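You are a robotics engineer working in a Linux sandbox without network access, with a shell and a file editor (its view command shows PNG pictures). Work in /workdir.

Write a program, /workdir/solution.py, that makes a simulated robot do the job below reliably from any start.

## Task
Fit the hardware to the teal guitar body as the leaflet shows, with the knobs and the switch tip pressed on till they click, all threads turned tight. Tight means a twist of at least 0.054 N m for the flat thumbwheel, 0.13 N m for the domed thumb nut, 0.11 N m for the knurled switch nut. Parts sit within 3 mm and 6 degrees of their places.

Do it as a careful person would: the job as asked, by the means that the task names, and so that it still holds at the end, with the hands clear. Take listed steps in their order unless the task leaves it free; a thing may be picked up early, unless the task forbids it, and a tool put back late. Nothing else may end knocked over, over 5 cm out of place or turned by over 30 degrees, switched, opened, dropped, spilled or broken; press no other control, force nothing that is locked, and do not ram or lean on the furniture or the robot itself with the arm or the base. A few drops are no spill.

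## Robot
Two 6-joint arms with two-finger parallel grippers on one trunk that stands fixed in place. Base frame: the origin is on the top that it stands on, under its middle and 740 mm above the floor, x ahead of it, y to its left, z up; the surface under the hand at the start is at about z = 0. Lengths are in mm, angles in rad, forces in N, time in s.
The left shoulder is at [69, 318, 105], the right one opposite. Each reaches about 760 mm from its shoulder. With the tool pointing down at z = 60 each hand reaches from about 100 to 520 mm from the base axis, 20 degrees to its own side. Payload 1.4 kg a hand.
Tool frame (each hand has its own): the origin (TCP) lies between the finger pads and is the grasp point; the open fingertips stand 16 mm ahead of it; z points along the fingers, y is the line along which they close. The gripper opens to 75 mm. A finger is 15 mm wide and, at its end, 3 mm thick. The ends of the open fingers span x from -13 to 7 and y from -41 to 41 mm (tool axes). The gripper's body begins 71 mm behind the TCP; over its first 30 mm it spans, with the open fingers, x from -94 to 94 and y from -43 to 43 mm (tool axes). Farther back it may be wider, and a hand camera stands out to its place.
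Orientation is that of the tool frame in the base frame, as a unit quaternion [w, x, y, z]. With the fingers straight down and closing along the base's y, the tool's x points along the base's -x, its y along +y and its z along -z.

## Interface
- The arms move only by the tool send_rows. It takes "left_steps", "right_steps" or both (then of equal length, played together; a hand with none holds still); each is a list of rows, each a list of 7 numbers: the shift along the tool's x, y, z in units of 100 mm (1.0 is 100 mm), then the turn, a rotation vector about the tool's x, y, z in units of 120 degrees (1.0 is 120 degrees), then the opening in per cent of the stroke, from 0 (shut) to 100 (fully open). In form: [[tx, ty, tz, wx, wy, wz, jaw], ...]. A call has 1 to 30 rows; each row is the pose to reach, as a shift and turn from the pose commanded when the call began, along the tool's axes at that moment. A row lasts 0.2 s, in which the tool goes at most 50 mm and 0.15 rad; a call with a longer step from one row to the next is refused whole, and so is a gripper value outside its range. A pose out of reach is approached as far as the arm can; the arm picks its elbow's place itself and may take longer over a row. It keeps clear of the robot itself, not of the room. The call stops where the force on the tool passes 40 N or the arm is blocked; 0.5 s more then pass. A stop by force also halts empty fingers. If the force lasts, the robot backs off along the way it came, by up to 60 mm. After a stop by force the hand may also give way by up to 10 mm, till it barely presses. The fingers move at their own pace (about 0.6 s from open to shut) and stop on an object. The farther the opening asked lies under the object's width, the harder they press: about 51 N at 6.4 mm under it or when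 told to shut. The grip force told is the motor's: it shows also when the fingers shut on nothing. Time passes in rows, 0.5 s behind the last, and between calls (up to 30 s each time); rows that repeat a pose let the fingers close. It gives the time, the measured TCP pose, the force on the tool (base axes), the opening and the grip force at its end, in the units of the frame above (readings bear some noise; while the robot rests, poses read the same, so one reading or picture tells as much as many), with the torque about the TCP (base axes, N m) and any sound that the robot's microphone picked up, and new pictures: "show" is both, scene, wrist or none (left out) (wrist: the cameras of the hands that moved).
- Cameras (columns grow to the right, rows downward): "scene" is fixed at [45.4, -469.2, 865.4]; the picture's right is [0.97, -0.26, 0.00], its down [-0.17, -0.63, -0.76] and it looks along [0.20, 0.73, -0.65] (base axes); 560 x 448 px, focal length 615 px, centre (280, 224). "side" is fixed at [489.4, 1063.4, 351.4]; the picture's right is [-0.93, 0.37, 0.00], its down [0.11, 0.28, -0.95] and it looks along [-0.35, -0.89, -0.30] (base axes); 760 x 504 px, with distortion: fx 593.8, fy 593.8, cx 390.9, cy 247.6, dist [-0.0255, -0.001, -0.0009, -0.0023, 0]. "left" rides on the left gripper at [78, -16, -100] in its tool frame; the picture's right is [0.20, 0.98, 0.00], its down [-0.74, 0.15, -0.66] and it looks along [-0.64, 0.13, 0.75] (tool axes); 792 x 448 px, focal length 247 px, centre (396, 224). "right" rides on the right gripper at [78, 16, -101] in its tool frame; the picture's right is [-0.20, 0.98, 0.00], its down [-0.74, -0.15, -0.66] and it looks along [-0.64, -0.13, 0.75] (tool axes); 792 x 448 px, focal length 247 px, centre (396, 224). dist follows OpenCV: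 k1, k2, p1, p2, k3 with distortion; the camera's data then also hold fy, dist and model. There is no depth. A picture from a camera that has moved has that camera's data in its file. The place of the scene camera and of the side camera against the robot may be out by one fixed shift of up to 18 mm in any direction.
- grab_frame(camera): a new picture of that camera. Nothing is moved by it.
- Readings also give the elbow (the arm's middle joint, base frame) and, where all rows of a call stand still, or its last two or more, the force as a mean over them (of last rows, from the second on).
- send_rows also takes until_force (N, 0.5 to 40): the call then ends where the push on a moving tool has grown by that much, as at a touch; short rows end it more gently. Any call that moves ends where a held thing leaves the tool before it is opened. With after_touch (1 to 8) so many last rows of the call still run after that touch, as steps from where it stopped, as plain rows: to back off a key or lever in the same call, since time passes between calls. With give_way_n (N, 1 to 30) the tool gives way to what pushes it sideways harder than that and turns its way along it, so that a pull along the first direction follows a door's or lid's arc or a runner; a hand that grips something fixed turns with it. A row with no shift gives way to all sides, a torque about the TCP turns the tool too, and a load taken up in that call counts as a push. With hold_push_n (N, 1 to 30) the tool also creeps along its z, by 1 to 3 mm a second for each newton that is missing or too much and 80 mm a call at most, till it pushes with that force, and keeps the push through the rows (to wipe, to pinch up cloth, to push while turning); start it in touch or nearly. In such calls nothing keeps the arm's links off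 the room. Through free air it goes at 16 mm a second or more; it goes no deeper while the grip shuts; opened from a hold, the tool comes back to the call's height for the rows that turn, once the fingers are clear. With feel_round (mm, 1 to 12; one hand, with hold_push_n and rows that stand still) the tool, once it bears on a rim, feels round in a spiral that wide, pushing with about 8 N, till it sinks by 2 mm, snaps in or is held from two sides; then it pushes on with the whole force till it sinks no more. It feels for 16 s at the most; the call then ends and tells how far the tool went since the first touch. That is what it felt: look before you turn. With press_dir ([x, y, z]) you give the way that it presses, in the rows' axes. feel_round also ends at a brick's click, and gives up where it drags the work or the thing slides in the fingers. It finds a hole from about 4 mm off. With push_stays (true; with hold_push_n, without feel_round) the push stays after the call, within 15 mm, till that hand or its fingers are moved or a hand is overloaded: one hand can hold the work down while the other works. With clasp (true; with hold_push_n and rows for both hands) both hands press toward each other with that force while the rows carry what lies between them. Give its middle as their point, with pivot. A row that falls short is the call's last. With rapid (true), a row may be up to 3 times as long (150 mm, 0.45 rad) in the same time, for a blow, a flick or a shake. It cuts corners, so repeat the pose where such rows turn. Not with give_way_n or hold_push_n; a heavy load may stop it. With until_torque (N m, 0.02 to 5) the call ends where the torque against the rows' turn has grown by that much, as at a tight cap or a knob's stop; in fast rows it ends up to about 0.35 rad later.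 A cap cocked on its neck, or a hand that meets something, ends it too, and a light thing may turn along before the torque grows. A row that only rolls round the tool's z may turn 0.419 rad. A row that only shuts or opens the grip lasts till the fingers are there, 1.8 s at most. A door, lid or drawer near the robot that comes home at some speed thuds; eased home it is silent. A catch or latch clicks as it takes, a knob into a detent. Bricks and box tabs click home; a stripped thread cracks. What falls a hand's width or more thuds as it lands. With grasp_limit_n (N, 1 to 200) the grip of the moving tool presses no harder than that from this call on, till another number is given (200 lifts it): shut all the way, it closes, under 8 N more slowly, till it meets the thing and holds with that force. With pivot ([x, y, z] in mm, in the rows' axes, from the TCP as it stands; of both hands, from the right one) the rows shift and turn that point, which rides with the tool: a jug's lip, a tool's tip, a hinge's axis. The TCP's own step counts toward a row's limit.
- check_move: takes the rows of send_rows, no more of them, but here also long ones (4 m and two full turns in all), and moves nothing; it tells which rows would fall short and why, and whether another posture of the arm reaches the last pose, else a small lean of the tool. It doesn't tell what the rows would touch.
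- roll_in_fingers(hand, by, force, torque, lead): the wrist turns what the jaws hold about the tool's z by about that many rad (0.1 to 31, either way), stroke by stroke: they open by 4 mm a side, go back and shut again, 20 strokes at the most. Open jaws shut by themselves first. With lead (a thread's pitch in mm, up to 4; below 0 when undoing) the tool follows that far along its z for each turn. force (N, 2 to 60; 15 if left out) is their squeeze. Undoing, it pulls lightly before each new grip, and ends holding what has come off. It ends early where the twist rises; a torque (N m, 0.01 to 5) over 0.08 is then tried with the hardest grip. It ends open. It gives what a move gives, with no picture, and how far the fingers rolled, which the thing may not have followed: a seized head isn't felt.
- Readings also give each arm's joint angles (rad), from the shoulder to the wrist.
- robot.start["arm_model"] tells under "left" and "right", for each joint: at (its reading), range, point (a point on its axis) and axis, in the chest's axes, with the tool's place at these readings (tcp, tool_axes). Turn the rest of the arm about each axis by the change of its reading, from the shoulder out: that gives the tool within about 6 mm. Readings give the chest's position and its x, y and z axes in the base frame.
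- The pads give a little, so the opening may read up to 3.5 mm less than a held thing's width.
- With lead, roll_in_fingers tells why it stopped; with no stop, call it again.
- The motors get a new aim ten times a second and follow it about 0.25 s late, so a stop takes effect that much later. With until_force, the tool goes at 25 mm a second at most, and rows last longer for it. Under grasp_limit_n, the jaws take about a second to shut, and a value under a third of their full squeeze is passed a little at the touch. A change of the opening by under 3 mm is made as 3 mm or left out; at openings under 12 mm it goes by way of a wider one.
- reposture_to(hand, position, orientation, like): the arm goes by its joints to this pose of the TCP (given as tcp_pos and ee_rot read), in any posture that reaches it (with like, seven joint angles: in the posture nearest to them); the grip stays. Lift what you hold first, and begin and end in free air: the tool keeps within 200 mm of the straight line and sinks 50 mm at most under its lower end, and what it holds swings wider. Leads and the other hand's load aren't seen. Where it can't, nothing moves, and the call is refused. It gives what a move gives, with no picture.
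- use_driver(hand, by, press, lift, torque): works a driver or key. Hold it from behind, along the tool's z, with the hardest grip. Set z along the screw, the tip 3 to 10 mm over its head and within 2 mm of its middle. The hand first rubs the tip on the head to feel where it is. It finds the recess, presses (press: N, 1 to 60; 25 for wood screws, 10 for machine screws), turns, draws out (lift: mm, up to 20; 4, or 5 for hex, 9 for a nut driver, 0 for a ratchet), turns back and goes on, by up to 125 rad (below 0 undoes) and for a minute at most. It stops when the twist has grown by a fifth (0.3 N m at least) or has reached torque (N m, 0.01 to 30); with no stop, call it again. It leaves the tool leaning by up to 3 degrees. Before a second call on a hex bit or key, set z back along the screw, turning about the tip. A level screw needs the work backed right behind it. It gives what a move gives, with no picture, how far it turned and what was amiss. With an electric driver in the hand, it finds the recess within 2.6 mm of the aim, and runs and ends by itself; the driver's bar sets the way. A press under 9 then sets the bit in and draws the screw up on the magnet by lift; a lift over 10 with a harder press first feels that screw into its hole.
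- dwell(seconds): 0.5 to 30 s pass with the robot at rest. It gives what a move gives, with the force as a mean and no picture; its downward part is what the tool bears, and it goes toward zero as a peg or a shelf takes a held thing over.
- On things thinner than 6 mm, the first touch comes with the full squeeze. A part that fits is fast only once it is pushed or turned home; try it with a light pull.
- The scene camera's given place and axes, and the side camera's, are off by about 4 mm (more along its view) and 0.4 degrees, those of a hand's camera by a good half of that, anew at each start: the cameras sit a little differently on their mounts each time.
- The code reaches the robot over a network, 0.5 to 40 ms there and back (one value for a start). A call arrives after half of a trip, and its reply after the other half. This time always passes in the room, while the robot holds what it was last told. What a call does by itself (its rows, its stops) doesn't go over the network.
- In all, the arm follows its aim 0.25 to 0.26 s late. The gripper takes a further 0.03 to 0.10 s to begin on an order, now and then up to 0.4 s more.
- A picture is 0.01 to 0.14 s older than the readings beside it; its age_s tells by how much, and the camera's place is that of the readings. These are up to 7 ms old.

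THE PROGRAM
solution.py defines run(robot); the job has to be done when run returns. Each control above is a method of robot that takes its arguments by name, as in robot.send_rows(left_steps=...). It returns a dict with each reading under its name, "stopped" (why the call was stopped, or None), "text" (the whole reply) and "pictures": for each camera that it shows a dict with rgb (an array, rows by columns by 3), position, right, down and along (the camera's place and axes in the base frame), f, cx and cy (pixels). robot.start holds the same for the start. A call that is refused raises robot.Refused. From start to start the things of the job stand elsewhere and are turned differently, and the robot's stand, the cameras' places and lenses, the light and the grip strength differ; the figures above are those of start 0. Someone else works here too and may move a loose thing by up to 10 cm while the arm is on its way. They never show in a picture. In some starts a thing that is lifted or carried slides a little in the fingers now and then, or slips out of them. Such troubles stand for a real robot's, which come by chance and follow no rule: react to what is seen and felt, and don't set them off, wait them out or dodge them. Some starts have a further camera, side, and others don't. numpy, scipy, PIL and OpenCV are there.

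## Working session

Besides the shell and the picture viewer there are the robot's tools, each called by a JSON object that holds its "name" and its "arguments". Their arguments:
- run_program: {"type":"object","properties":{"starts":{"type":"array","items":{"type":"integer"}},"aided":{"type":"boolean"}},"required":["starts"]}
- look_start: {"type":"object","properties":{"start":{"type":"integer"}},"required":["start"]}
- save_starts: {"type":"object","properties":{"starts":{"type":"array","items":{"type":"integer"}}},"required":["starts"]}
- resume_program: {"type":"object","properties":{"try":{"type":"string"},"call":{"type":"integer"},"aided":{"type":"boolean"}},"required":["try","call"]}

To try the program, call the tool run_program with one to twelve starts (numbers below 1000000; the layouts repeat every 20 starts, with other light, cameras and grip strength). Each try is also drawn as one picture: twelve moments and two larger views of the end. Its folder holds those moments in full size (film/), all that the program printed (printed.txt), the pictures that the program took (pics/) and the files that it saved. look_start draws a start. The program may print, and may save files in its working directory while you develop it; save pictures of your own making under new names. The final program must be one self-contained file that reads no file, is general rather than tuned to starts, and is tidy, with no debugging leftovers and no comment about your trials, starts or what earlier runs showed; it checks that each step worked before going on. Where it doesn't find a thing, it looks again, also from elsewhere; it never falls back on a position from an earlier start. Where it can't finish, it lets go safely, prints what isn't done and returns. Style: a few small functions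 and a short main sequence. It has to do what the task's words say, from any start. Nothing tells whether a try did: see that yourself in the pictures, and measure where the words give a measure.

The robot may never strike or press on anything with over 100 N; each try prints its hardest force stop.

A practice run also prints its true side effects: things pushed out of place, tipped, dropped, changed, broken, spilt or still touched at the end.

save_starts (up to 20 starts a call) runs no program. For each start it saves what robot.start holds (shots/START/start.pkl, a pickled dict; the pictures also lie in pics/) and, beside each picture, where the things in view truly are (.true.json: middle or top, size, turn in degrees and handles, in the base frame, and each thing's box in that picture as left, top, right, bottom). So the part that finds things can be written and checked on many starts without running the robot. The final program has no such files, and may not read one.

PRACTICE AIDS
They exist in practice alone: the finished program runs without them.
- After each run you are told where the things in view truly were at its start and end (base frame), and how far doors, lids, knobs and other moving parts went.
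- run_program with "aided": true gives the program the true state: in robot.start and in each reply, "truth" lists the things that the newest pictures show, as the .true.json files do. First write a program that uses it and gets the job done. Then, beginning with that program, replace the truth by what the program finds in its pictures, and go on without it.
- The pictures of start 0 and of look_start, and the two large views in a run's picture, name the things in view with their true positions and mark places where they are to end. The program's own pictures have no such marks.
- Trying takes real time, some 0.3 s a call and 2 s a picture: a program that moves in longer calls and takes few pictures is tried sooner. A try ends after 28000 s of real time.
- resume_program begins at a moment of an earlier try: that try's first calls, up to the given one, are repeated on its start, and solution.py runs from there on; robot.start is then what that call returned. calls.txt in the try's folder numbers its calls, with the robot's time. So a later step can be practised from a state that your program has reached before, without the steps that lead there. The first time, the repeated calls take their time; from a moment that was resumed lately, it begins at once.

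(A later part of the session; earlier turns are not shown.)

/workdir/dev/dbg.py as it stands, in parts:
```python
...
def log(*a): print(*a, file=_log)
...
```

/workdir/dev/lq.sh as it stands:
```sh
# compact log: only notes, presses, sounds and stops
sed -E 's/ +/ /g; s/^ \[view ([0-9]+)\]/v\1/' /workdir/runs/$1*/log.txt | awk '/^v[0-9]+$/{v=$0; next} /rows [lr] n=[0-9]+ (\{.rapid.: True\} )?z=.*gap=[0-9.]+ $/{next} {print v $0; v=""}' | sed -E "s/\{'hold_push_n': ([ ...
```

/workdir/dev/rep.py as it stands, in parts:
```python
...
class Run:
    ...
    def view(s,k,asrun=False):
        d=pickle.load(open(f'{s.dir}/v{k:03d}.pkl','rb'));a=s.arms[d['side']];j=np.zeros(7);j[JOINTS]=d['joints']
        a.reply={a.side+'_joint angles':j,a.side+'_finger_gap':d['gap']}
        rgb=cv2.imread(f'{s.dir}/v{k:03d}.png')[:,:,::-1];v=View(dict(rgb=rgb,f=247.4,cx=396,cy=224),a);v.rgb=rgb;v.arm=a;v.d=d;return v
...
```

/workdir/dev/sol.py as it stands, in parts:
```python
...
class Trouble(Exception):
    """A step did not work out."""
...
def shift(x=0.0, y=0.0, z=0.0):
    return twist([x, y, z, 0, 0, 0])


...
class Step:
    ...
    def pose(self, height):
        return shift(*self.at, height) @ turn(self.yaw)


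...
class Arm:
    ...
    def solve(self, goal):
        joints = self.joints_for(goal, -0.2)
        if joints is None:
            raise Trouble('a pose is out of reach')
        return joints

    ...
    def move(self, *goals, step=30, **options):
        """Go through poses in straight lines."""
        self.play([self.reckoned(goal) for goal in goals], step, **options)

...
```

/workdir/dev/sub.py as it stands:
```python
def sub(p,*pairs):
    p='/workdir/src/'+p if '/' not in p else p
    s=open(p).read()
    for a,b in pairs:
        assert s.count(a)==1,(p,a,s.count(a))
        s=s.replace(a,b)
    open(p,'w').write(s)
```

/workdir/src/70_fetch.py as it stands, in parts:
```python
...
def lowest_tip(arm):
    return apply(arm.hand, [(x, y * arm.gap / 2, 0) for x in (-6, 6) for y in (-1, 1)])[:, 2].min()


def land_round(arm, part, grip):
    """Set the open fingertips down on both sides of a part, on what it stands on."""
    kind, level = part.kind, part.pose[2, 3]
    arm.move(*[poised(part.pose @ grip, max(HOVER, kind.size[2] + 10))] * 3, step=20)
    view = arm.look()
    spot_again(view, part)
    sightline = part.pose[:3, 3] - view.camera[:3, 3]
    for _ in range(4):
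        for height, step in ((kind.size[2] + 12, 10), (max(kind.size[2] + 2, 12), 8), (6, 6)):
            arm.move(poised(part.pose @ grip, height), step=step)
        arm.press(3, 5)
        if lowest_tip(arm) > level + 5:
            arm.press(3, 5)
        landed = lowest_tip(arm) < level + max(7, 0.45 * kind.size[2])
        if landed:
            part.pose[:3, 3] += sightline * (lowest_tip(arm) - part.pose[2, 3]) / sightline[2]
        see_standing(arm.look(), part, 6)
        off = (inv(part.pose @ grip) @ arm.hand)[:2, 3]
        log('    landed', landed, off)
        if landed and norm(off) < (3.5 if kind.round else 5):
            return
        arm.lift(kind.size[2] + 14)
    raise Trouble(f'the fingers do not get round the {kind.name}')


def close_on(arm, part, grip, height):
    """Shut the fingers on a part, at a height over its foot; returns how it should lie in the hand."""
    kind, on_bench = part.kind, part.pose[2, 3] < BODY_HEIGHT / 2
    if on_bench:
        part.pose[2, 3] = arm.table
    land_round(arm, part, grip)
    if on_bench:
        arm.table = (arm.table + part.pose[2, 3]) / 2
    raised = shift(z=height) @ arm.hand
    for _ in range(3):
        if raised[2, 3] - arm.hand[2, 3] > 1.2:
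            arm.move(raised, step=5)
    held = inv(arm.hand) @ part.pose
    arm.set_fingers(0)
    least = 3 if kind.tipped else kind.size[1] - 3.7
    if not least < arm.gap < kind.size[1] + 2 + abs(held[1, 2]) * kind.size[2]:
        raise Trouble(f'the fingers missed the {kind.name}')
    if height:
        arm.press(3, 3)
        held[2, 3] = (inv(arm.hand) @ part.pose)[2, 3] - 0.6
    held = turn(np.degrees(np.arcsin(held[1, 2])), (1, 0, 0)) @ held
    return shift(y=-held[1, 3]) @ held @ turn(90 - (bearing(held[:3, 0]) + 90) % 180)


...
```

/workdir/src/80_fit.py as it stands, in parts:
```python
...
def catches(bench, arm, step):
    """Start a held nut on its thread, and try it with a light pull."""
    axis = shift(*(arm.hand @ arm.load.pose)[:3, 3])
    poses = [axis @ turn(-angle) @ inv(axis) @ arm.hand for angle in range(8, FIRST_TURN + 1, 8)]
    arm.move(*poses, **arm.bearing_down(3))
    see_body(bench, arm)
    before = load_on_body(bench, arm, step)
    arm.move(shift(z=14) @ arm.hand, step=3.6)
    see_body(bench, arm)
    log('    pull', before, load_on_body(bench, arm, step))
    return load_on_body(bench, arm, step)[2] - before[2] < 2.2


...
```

```bash
cd /workdir/dev; cat > lnd2.py <<'P'
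import re,glob,numpy as np
A=[];B=[]
for f in sorted(glob.glob('../runs/0[45][038]*/log.txt')):
    t=open(f).read();S={'l':[],'r':[]}
    for m in re.finditer(r"rows (\w) n=5 \{'hold_push_n': 3\}.*\n.*view.*\n    part \[(.*?)\] like (\S+)\n    landed True",t):
        x,y,z=map(float,m[2].split()[:3])
        if z<20:S[m[1]].append((np.hypot(x-60,y-(300 if m[1]=='l' else -300)),z,float(m[3])))
    for s,v in S.items():
        tab=0;seen=[]
        for r,z,l in v:
            w=np.array([np.exp(-((r-a)/90)**2) for a,b in seen]+[0.15]);p=w@np.array([b for a,b in seen]+[0])/w.sum()
            A.append((z-tab,z-p,z,r));tab=(tab+z)/2;seen.append((r,z))
        if len(v)>4 and np.ptp([z for r,z,l in v])>5.5: print(f[8:20],s,sorted((round(r),round(z,1)) for r,z,l in set(v))[:40])
A=np.array(A);print(len(A));print(np.percentile(A[:,:3],[0,1,5,50,95,99,100],axis=0).round(1).T)
for lo in range(50,650,75):
    k=(A[:,3]>lo)&(A[:,3]<=lo+75);print(lo,k.sum(),A[k,2].mean().round(1),A[k,2].std().round(1))
P
python3 lnd2.py 2>/dev/null | cut -c1-420
```

```text
040_start100 l [(79, 1.8), (138, 0.8), (172, 0.2), (176, 2.0), (205, 4.4), (227, 3.9), (241, 1.3), (247, -0.7), (261, 3.0), (293, -0.1), (305, 2.2), (316, -1.4), (344, 2.3), (346, 0.3), (352, -0.4), (401, -0.4), (403, -0.6), (478, -1.9), (527, -1.2)]
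040_start105 l [(118, 3.1), (130, 2.9), (150, 4.1), (176, 1.6), (182, 3.5), (190, 1.0), (202, 2.4), (204, 3.3), (225, 0.8), (239, 1.4), (258, 0.3), (280, -0.8), (280, 0.5), (332, -0.7), (344, -1.4), (379, -2.1), (397, 7.1), (425, 4.4), (481, -2.7)]
040_start112 l [(82, 3.8), (122, 4.6), (123, 3.7), (160, 2.2), (198, 1.6), (210, 3.5), (243, 3.0), (244, 3.0), (264, 0.2), (265, 0.6), (310, -0.8), (316, -0.6), (354, 0.7), (409, -2.1), (418, -1.8), (475, -4.4)]
043_start112 l [(83, 2.7), (119, 2.8), (159, 1.1), (176, 2.3), (183, 9.8), (190, 2.3), (190, 6.7), (191, 2.1), (193, 3.8), (194, 2.3), (194, 2.3), (194, 2.4), (194, 4.3), (196, 1.3), (196, 2.4), (196, 2.7), (197, 2.3), (199, 2.7), (202, 2.0), (206, 3.3), (210, 1.9), (213, 1.3), (215, 1.2), (248, 0.3), (263, -1.3), (265, -0.1), (310, -2.1), (313, -1.2), (313, -1.2), (354, 0.0), (367, 4.4), (367, 5.5), (368, 4.1), (409
048_start202 r [(217, 4.2), (218, 4.2), (229, 4.0), (273, 5.4), (273, 5.4), (299, 5.1), (302, 5.5), (318, 6.0), (318, 6.1), (320, 6.6), (387, 8.0), (387, 8.7), (438, 8.5), (438, 8.6), (500, 10.7)]
048_start204 l [(87, 3.0), (124, 4.5), (132, 2.3), (163, 2.2), (165, 3.0), (184, 1.7), (207, 1.8), (247, 0.9), (248, 1.9), (280, 0.2), (285, 1.5), (315, 0.2), (329, -0.0), (347, 0.8), (362, 0.1), (362, 1.1), (405, 0.2), (413, -1.7), (482, -0.8)]
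048_start205 l [(116, 1.9), (128, 1.8), (149, 3.0), (174, 1.1), (181, 2.4), (189, 1.7), (200, 1.2), (206, 0.3), (210, 0.3), (224, 0.1), (237, 1.3), (263, -1.1), (271, 4.0), (279, 0.1), (283, -0.3), (331, -0.8), (337, -0.9), (344, -1.3), (379, -1.9), (482, -0.0)]
048_start210 l [(91, 1.1), (104, 1.3), (119, 3.0), (179, 3.2), (186, 0.7), (210, 1.1), (227, 3.5), (250, -0.6), (255, 3.1), (256, -1.0), (271, 0.9), (278, 3.5), (282, -0.6), (290, 2.8), (316, 0.4), (327, -2.0), (339, -0.9), (358, -1.1), (391, -2.1), (413, -2.5), (455, -1.6)]
050_start212 l [(83, 3.8), (123, 3.3), (123, 3.4), (160, 1.9), (160, 2.0), (199, 1.4), (211, 2.7), (244, 2.4), (266, -0.0), (311, -1.6), (355, 0.2), (409, -2.7), (419, -1.1), (476, -4.9)]
050_start216 l [(144, 5.1), (162, 1.4), (176, 4.1), (200, 2.6), (241, 4.0), (247, 0.5), (250, 1.8), (281, 0.3), (282, 3.2), (307, 1.2), (319, 3.2), (334, -0.9), (354, -0.1), (373, -0.6), (409, -0.1), (425, 0.8), (448, -0.2), (508, -0.6)]
050_start219 l [(128, 0.8), (178, 2.6), (259, 2.5), (261, 1.1), (268, 3.6), (276, 5.0), (282, 0.8), (284, 4.2), (312, 1.2), (313, 4.8), (324, 2.9), (337, 7.0), (338, 3.8), (367, 5.0), (386, 3.6), (399, 2.4), (424, 0.6), (446, 3.5), (451, 2.8), (534, 3.2)]
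050_start227 l [(124, 4.4), (124, 4.6), (149, 4.1), (155, 5.7), (182, 3.3), (197, 3.1), (203, 3.2), (255, 3.7), (262, 1.4), (280, 1.5), (288, 1.3), (307, 1.2), (339, 0.8), (340, 0.1), (369, 0.4), (428, -1.8), (449, -0.9), (514, -4.1)]
053_start307 l [(124, 3.4), (148, 3.0), (154, 4.7), (180, 3.1), (195, 2.5), (202, 2.4), (253, 3.3), (261, 1.2), (286, 1.2), (287, 1.6), (290, 1.6), (305, 1.2), (338, 1.1), (339, 0.1), (353, 5.2), (353, 5.2), (367, 1.0), (427, -1.9), (448, -1.1), (513, -4.4)]
053_start311 l [(112, 3.5), (143, 2.6), (144, 2.0), (172, 2.9), (222, 0.2), (240, 3.3), (245, 1.6), (249, 3.2), (270, 1.5), (278, 3.0), (280, 0.2), (284, 0.6), (298, 1.7), (303, -0.2), (304, 1.2), (304, 1.4), (320, 1.6), (347, 1.1), (378, 0.9), (396, -0.2), (454, 1.9), (495, 7.4)]
053_start312 l [(83, 4.4), (125, 5.2), (163, 3.4), (246, 3.4), (269, 0.5), (272, 5.6), (272, 6.1), (279, 1.1), (279, 5.1), (280, 4.9), (280, 5.4), (286, 5.0), (287, 5.2), (289, 4.6), (289, 4.7), (290, 4.9), (290, 5.1), (290, 5.2), (313, -0.8), (357, 0.0), (412, -2.8), (421, -1.7), (476, -4.5)]
053_start313 l [(120, 3.9), (131, 2.0), (134, 1.9), (149, 2.7), (224, 3.5), (225, 0.8), (236, 2.2), (280, 3.1), (284, 1.0), (293, 2.0), (310, 3.2), (340, -0.0), (341, 3.0), (365, 1.4), (399, 2.7), (438, 0.6), (446, 3.8), (465, 1.9), (586, 6.0)]
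053_start315 l [(74, 3.3), (132, 4.0), (223, 4.9), (276, 2.2), (276, 3.5), (281, 2.3), (282, 1.1), (282, 2.8), (282, 4.9), (282, 5.2), (285, 4.0), (323, 3.6), (330, 2.0), (351, 4.2), (357, 7.2), (374, 2.8), (384, 4.4), (388, 5.2), (389, 5.5), (401, 3.4), (407, 1.8), (445, 4.8), (449, 3.9), (510, 5.0)]
053_start332 l [(82, 2.2), (122, 1.7), (160, -0.1), (199, -0.9), (210, 0.8), (244, 0.3), (264, -2.8), (266, -2.3), (284, -1.8), (310, -3.5), (317, -3.1), (355, -1.6), (410, -3.9), (419, -2.5), (475, -5.4)]
053_start333 l [(103, 9.2), (105, 3.4), (105, 12.6), (118, 4.5), (131, 2.6), (134, 2.6), (223, 4.1), (224, 1.4), (235, 2.6), (282, 3.7), (283, 1.7), (283, 3.5), (292, 2.9), (310, 4.2), (340, 4.0), (341, 0.7), (364, 2.1), (400, 3.7), (438, 0.8), (447, 3.0), (465, 2.1), (583, 4.3)]
1292
[[-5.8 -4.  -2.2  0.2  3.4  5.6  7. ]
 [-6.4 -3.3 -1.5  0.2  3.5  5.6  8.3]
 [-5.4 -2.8 -1.6  2.5  6.1  8.  12.6]]
50 74 2.7 2.1
125 160 2.1 1.7
200 282 2.3 1.9
275 442 2.5 2.2
350 213 2.7 3.1
425 98 2.8 3.7
500 18 1.5 3.7
575 5 3.9 1.3
```

```bash
cd /workdir/dev; cat > lnd3.py <<'P'
import re,glob,numpy as np,itertools
D=[]
for f in sorted(glob.glob('../runs/0[45][038]*/log.txt')):
    t=open(f).read();S={'l':[],'r':[]}
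    for m in re.finditer(r"rows (\w) n=5 \{'hold_push_n': 3\}.*\n.*view.*\n    part \[(.*?)\] like (\S+)\n    landed True",t):
        x,y,z=map(float,m[2].split()[:3])
        if z<20:S[m[1]].append((np.hypot(x-60,y-(300 if m[1]=='l' else -300)),z,x,y,f[8:20]))
    D+=[v for v in S.values() if v]
def ev(pred):
    A=[]
    for v in D:
        for k,s in enumerate(v):
            if k==0 or np.hypot(s[2]-v[k-1][2],s[3]-v[k-1][3])>15: A.append(s[1]-pred(v[:k],s))
    A=np.array(A);return len(A),A.std().round(2),np.percentile(A,[0,1,5,50,95,99,100]).round(1)
def cur(seen,s):
    t=0
    for q in seen:t=(t+q[1])/2
    return t
print('cur',ev(cur))
for m0,sa,sb,sn in itertools.product((0,2),(3,),(1,1.5),(1.5,)):
    def lin(seen,s):
        F=lambda q:np.array([sa,sb*(q[0]-300)/100])
        X=np.array([F(q) for q in seen]).reshape(-1,2);y=np.array([q[1]-m0 for q in seen])
        return m0+F(s)@np.linalg.solve(X.T@X+sn**2*np.eye(2),X.T@y)
    print('lin',m0,sa,sb,sn,ev(lin))
    def pl(seen,s):
        F=lambda q:np.array([sa,sb*(q[0]-300)/100,0.5*(q[2]-250)/100,0.5*(q[3]-150)/100])
        X=np.array([F(q) for q in seen]).reshape(-1,4);y=np.array([q[1]-m0 for q in seen])
        return m0+F(s)@np.linalg.solve(X.T@X+sn**2*np.eye(4),X.T@y)
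    print('pl ',m0,sa,sb,sn,ev(pl))
P
python3 lnd3.py; grep -n "arm.table\|giver.table\|\.table" ../src/*; bash sm.sh 053_start333 | grep -E "tip" | cut -c1-800;  bash sm.sh 053_start313 | grep -E "tip" | cut -c1-800
```

```text
cur (1053, np.float64(1.85), array([-5. , -4. , -2.4,  0.2,  3.6,  5.9,  7. ]))
lin 0 3 1 1.5 (1053, np.float64(1.57), array([-3.6, -2.8, -1.7,  0.2,  3.4,  5.4,  8.6]))
pl  0 3 1 1.5 (1053, np.float64(1.46), array([-3.5, -2.4, -1.4,  0.2,  3.3,  5.4,  8.9]))
lin 0 3 1.5 1.5 (1053, np.float64(1.57), array([-3.6, -2.6, -1.7,  0.2,  3.5,  5.6,  9.3]))
pl  0 3 1.5 1.5 (1053, np.float64(1.47), array([-3.5, -2.2, -1.3,  0.2,  3.3,  5.6,  9.5]))
lin 2 3 1 1.5 (1053, np.float64(1.49), array([-5.5, -3.5, -2.1,  0. ,  2.6,  4.3,  8.4]))
pl  2 3 1 1.5 (1053, np.float64(1.37), array([-5.5, -3.2, -1.8,  0.1,  2.5,  4. ,  8.7]))
lin 2 3 1.5 1.5 (1053, np.float64(1.49), array([-5.5, -3.3, -2.2,  0. ,  2.6,  4.5,  9.1]))
pl  2 3 1.5 1.5 (1053, np.float64(1.37), array([-5.5, -3.2, -1.7,  0.1,  2.6,  4.2,  9.2]))
../src/40_arm.py:44:        self.table = 0.0    # the height at which its fingertips meet the bench
../src/70_fetch.py:91:    area, views = shift(*arm.hand[:2, 3], arm.table), []
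../src/70_fetch.py:218:        part.pose[2, 3] = arm.table
../src/70_fetch.py:221:        arm.table = (arm.table + part.pose[2, 3]) / 2
../src/70_fetch.py:295:            return shift(z=giver.table) @ hand
528:1115 11 switch tip r0 . . AT(-0.1 0.0 24.3) snap sits 0.91@16.1 
480:708 11 switch tip r0 . . AT(0.7 1.7 26.5) AT(0.0 -0.5 23.3) snap sits 0.74@17.5 
```

```bash
cd /workdir/dev; cat > /tmp/ed4.py <<'P'
from sub import sub
sub('70_fetch.py',
 ('''    for _ in range(4):
        for height, step in''','''    for attempt in range(5):
        for height, step in'''),
 ("landed = lowest_tip(arm) < level + max(7, 0.45 * kind.size[2])","landed = lowest_tip(arm) < level + max(7, 0.45 * kind.size[2]) + 2 * attempt"))
sub('80_fit.py',
 ('''    """Start a held nut on its thread, and try it with a light pull."""''','''    """Start a held nut on its thread, and try it with a light pull; a longer one if it has hardly gone in."""'''),
 ("    arm.move(shift(z=14) @ arm.hand, step=3.6)","    arm.move(shift(z=14 if before[2] < step.entry - 0.6 else 23) @ arm.hand, step=3.6)"))
P
PYTHONPATH=. python3 /tmp/ed4.py; n=$(grep -n "CHECKPOINT.*3 washer" ../runs/053_start307/log.txt | head -1 | cut -d: -f1); sed -n "$((n)),$((n+100))p" ../runs/053_start307/log.txt | grep -v "view" | cut -c1-150 | grep -B6 -A2 -E "landed" | head -70; grep -c "fingers missed" ../runs/0[45][038]*/log.txt | grep -v ":0"
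```

```text
    spot [333.22 216.96   1.63   0.01   0.01 -93.18] score 0.93 moved [-1.27 -0.15] 0
  #241 t=330.8 rows l n=3  z=30.5 Fz=1.9 gap=47.5 
  #242 t=331.5 rows l n=1  z=29.1 Fz=0.0 gap=47.5 
  #243 t=332.6 rows l n=2  z=23.0 Fz=1.1 gap=47.5 
  #244 t=334.1 rows l n=5 {'hold_push_n': 3} z=16.0 Fz=4.0 gap=47.5 
    part [333.6  217.38   1.21  -0.     0.   -93.29] like 0.87
    landed True [ 0.17 -0.85]
  #246 t=335.8 rows l n=1  z=15.9 Fz=4.2 gap=30.2 
  #247 t=336.7 rows l n=1  z=16.0 Fz=3.4 gap=48.3 
--
    spot [335.85 218.6    1.36   0.01  -0.    -0.04] score 0.93 moved [0.54 0.29] 0
  #268 t=361.8 rows l n=3  z=32.3 Fz=0.4 gap=48.1 
  #269 t=362.6 rows l n=1  z=26.2 Fz=-0.5 gap=48.1 
  #270 t=363.4 rows l n=1  z=22.0 Fz=-0.2 gap=48.1 
  #271 t=365.0 rows l n=5 {'hold_push_n': 3} z=15.7 Fz=4.5 gap=47.9 
    part [334.98 218.38   1.56   0.     0.    -0.03] like 0.89
    landed True [-0.4   1.38]
  #273 t=366.6 rows l n=1  z=15.6 Fz=4.3 gap=32.8 
  #274 t=367.6 rows l n=2  z=44.4 Fz=-1.2 gap=32.8 
--
    spot [148.15   4.94   4.92  -0.     0.01   0.06] score 0.93 moved [-0.79  5.85] 0
  #290 t=393.2 rows r n=3  z=38.2 Fz=1.3 gap=47.5 
  #291 t=394.0 rows r n=1  z=32.2 Fz=-0.2 gap=47.5 
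  #292 t=394.8 rows r n=1  z=27.1 Fz=1.2 gap=47.5 
  #293 t=396.3 rows r n=5 {'hold_push_n': 3} z=21.3 Fz=4.1 gap=47.5 
    part [147.23   5.81   5.45   0.    -0.   179.71] like 0.90
    landed True [-0.39 -0.42]
  #295 t=397.4 rows r n=1  z=21.1 Fz=2.5 gap=30.2 
  #296 t=398.8 rows r n=1  z=21.4 Fz=0.1 gap=48.3 
../runs/040_start105/log.txt:2
../runs/043_start116/log.txt:1
../runs/043_start133/log.txt:1
../runs/050_start213/log.txt:1
../runs/053_start307/log.txt:2
../runs/053_start311/log.txt:1
../runs/053_start333/log.txt:2
```

```bash
cd /workdir/dev; python3 - <<'P'
import re,glob,numpy as np,collections
G=collections.defaultdict(list)
for f in sorted(glob.glob('../runs/0[45][038]*/log.txt')):
    for seg in open(f).read().split('CHECKPOINT')[1:]:
        name=' '.join(seg.split('\n')[0].split()[2:]).replace(' held','')
        for m in re.finditer(r"landed True \[(.*?)\]\n((?:  #.*\n)+)",seg):
            gaps=[float(g) for g in re.findall(r'gap=([\d.]+)',m[2])]
            G[name].append((min(gaps[:4]),m[1]))
        for m in re.finditer(r"TROUBLE the fingers missed",seg):
            k=seg.rfind('landed True',0,m.start());print(f[8:20],name,seg[k:k+40].split('\n')[0],re.findall(r'gap=([\d.]+)',seg[k:k+400])[:4])
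for n,v in G.items():
    g=np.array([a for a,b in v]);g=g[g<np.median(g)+5];print(n,len(g),np.percentile(g,[0,2,10,50,90,100]).round(1))
P
```

```text
040_start105 domed nut landed True [ 1.11 -2.24] ['22.6', '32.4', '32.8', '32.8']
040_start105 domed nut landed True [-2.49 -2.2 ] ['22.6', '32.8', '32.8', '32.8']
043_start116 washer landed True [1.81 0.22] ['30.3', '48.5', '48.5', '48.5']
043_start133 domed nut landed True [-2.99  1.33] ['12.5', '32.4', '32.4', '32.4']
050_start213 washer landed True [-0.22  0.11] ['30.3', '48.1', '48.5', '48.5']
053_start307 washer landed True [ 0.17 -0.85] ['30.2', '48.3', '48.3', '48.3']
053_start307 washer landed True [-0.39 -0.42] ['30.2', '48.3', '48.3', '48.3']
053_start311 washer landed True [0.95 0.55] ['30.2', '48.2', '48.2', '48.2']
053_start333 thumbwheel landed True [ 1.57 -1.24] ['0.0', '35.0', '35.0', '35.0']
053_start333 thumbwheel landed True [-2.47  2.05] ['0.0', '35.0', '35.0', '35.0']
jack plate 69 [25.7 25.8 25.9 26.  26.3 26.4]
gold pickup 88 [25.4 25.4 37.2 37.4 37.5 37.9]
black pickup 67 [ 0.  37.2 37.4 37.4 39.4 40.7]
washer 78 [30.2 30.2 30.4 31.7 32.7 33. ]
thumbwheel 123 [ 0.  19.1 19.2 19.6 19.8 19.9]
ring 139 [46.  46.2 46.2 46.3 46.5 46.7]
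switch nut 76 [18.1 18.2 18.2 18.5 18.8 18.9]
tailpiece 85 [ 0.  17.  17.1 17.2 17.4 17.5]
bridge 72 [ 0.   8.9 12.9 13.  13.2 13.3]
switch tip 76 [8.1 8.2 8.4 8.8 9.  9.1]
domed nut 154 [12.5 16.3 16.4 16.7 16.8 18.5]
orange knob 119 [22.2 22.2 22.2 22.6 23.  23.1]
black knob 87 [22.1 22.2 22.2 22.4 23.  23.2]
```

```bash
cd /workdir/dev; cat > /tmp/ed5.py <<'P'
from sub import sub
sub('70_fetch.py',
 ('''    if on_bench:
        arm.table = (arm.table + part.pose[2, 3]) / 2
    raised''','''    raised'''),
 ('''        raise Trouble(f'the fingers missed the {kind.name}')
''','''        raise Trouble(f'the fingers missed the {kind.name}')
    if on_bench:
        arm.table = (arm.table + part.pose[2, 3]) / 2
'''),
 ("kind.size[1] - 3.7","kind.size[1] - 4.6"))
P
PYTHONPATH=. python3 /tmp/ed5.py; for s in 313 318 314 333 332 309 302 315 311; do echo == $s; bash sm.sh 053_start$s | grep -E "\[|AT.*AT.*AT.*AT|noland|BODY" | cut -c1-700; done
```

```text
== 313
== 318
46:70 0 jack plate r0 . . AT(-0.4 1.8 -0.2) AT(0.7 -1.0 -0.3) AT(1.5 -0.6 -0.4) AT(-0.9 0.1 -0.4) AT(0.1 0.1 -8.0) sits 0.96@-12.6 
== 314
43:72 0 jack plate r0 . . AT(-0.3 -0.5 -0.4) AT(0.1 -0.3 -0.3) AT(0.9 -0.6 -0.3) AT(0.3 0.2 -8.2) sits 0.96@-11.8 
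== 333
176:275 4 thumbwheel l0 v83 dropped [(0, 156.0, 345.0, 2.0, 0.95), (0, 156.0, 344.0, 2.0, 0.95)] [179 the thumbwheel is no longer where it was] l0 . noland v91 dropped [(0, 156.0, 347.0, 6.0, 0.65)] [194 the fingers missed the thumbwheel] l0 v97 dropped [(0, 156.0, 346.0, 6.0, 0.61)] [200 the thumbwheel is no longer where it was] l0 . v104 dropped [(0, 156.0, 349.0, 9.0, 0.63)] [211 the fingers missed the thumbwheel] l0 . . AT(0.1 -0.5 23.1) AT(-0.1 0.8 15.4) tight@1086 sits 0.74@2.1 
== 332
== 309
78:129 1 gold pickup r0 v48 dropped [(0, 223.0, 87.0, -2.0, 0.93), (0, 223.0, 87.0, -1.0, 0.93), (0, 222.0, 88.0, -2.0, 0.93 [81 the gold pickup is no longer where it was] r0 . AT(-0.4 -0.2 -0.6) AT(1.1 -0.3 -8.6) sits 0.94@-13.1 
140:227 3 washer r0 . . thud [158 the right hand stopped in row 4 (right hand): the held thing] v77 dropped [(0, 96.0, -149.0, 5.0, 0.93), (0, 97.0, -148.0, 5.0, 0.93), (0, 95.0, -147.0, 6.0, 0.92 r0 . AT(0.2 0.0 3.7) sits 0.85@1.1 
== 302
44:70 0 jack plate r0 . v40 dropped [(0, 57.0, -61.0, 1.0, 0.83), (0, 57.0, -60.0, 1.0, 0.8), (0, 60.0, -62.0, 1.0, 0.74), ( [54 the jack plate is no longer where it was] r0 . moved2,10 AT(0.5 -1.5 -0.1) AT(-0.4 -0.7 -0.0) AT(0.0 -0.2 -0.4) AT(-0.5 -0.9 -0.2) AT(0.2 -1.5 -0.4) AT(0.6 -0.8 -0.4) AT(-0.6 0.3 -0.4) AT(0.4 -0.2 -0.5) AT(-0.4 -0.2 -0.5) AT(-0.6 0.5 -0.5) AT(-0.1 1.0 -7.9) sits 0.96@-10.8 
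== 315
43:70 0 jack plate l0 . . AT(-1.1 -0.8 0.5) AT(-0.8 -2.3 0.5) AT(-0.7 -0.3 0.5) AT(-0.5 -0.1 -7.9) sits 0.97@-11.6 
125:187 2 black pickup l0 v65 dropped [(0, 133.0, 513.0, 2.0, 0.82), (0, 131.0, 514.0, 3.0, 0.81), (0, 135.0, 512.0, 4.0, 0.81 [128 the black pickup is no longer where it was] l0 . AT(0.5 -0.9 -5.0) sits 0.87@-12.5 
408:551 9 tailpiece l0 . . thud [425 the left hand stopped in row 7 (left hand): the held thing l] v156 dropped [(0, 334.0, 367.0, 3.0, 0.77), (0, 336.0, 367.0, 3.0, 0.77), (0, 335.0, 367.0, 3.0, 0.7 l0 . AT(0.8 0.5 14.9) sits 0.90@2.1 
590:1461 13 domed nut l0 . thud [600 the left hand stopped in row 4 (left hand): the held thing l] v212 dropped [(0, 180.0, 555.0, 5.0, 0.81), (0, 180.0, 555.0, 5.0, 0.81), (0, 180.0, 556.0, 5.0, 0.8 l0 . AT(0.0 -0.0 21.1) pull(20.48>20.39) tight@2064 sits 0.83@15.6 
== 311
43:69 0 jack plate l0 . [52 the jack plate slid in the fingers] l0 . AT(-1.2 -1.6 -0.2) AT(-0.6 -0.5 -8.2) sits 0.96@-11.9 
150:220 3 washer l0 . v75 dropped [(0, 330.0, 443.0, 1.0, 0.96), (0, 331.0, 442.0, 1.0, 0.96), (0, 330.0, 443.0, 1.0, 0.96 [158 the fingers missed the washer] l0 . AT(1.0 -1.3 11.0) AT(0.7 -0.9 10.8) AT(0.1 0.3 2.8) sits 0.80@0.3 
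260:367 5 thumbwheel l0 v112 dropped [(0, 160.0, 532.0, 2.0, 0.95), (0, 160.0, 532.0, 2.0, 0.95), (0, 160.0, 533.0, 2.0, 0.9 [263 the thumbwheel is no longer where it was] l0 . AT(0.3 -0.4 18.8) tight@1090 sits 0.75@2.5 
455:639 9 tailpiece l0 . noland . AT(0.7 -0.7 13.4) sits 0.87@2.5 
```

```bash
cd /workdir; ls; ls src; wc -l src/*; cat dev/final.py; cat dev/sm.sh
```

```text
dev
pics
runs
shots
solution.py
solution_clean_v1.py
src
src_lowcarry
src_v10
src_v3
src_v4
src_v5
src_v6
src_v7
src_v8
src_v9
start0
view
10_geometry.py
20_shapes.py
30_vision.py
40_arm.py
50_body.py
60_parts.py
70_fetch.py
80_fit.py
90_main.py
   98 src/10_geometry.py
  205 src/20_shapes.py
  187 src/30_vision.py
  275 src/40_arm.py
   99 src/50_body.py
  112 src/60_parts.py
  331 src/70_fetch.py
  224 src/80_fit.py
  125 src/90_main.py
 1656 total
# the clean build: the sources without their logging lines
import glob,re,ast
src=''.join(open(f).read() for f in sorted(glob.glob('/workdir/src/[0-9]*.py')))
src=''.join(l for l in src.splitlines(True) if not re.match(r'\s*(log|checkpoint|calibrated)\(',l))
ast.parse(src);assert not re.search(r'(?<![.\w])(log|checkpoint|calibrated|show)\(',src)
open('/workdir/solution.py','w').write(src);print(len(src.splitlines()),'lines, widest',max(map(len,src.splitlines())))
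# summary of a run
bash /workdir/dev/lq.sh $1 > /tmp/$1.txt
python3 - /tmp/$1.txt <<'P'
import sys,re
L=open(sys.argv[1]).read().split('\n');out=[];last=None
for i,l in enumerate(L):
    if l.startswith('CHECKPOINT') and 'held' not in l: out.append('\n%d:%s'%(i+1,l[11:].strip()))
    elif 'TROUBLE' in l: out.append('[%d %s]'%(i+1,l[l.index('TROUBLE')+8:][:60]))
    elif l.startswith(' AT'):
        x=re.findall(r'-?\d+\.?\d*',l);out.append('AT(%.1f %.1f %.1f)'%tuple(map(float,x[2:5])))
    elif l.startswith(' pull'):
        x=re.findall(r'-?\d+\.?\d*',l);out.append('pull(%s>%s)'%(x[2],x[5]))
    elif l.startswith(' arm '): out.append(l[5]+l.split()[-1])
    elif l.startswith(' turned') and float(l.split()[1])<30: out.append('tight@%.0f'%float(l.split()[2]))
    elif l.startswith(' sits'):
        x=[float(t) for t in re.findall(r'-?\d+\.?\d*',l+L[i+1])];n=len(x)//2;out.append('sits %.2f@%.1f'%max(zip(x[:n],x[n:])))
    elif 'heard' in l: out.append(re.search(r'heard: *(\w+)',l).group(1))
    elif 'landed False' in l: out.append('noland')
    elif 'BODY' in l: out.append('BODY')
    elif 'dropped' in l: out.append(l[:100])
    elif 'Error' in l or 'Lost' in l: out.append(l[:100])
    elif 'moved [' in l:
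        x=[float(t) for t in re.findall(r'-?\d+\.?\d*',l[l.index('moved'):])];out.append('.' if x[0]**2+x[1]**2<100 else 'moved%.0f,%.0f'%(x[0],x[1]))
print(*out)
P
```

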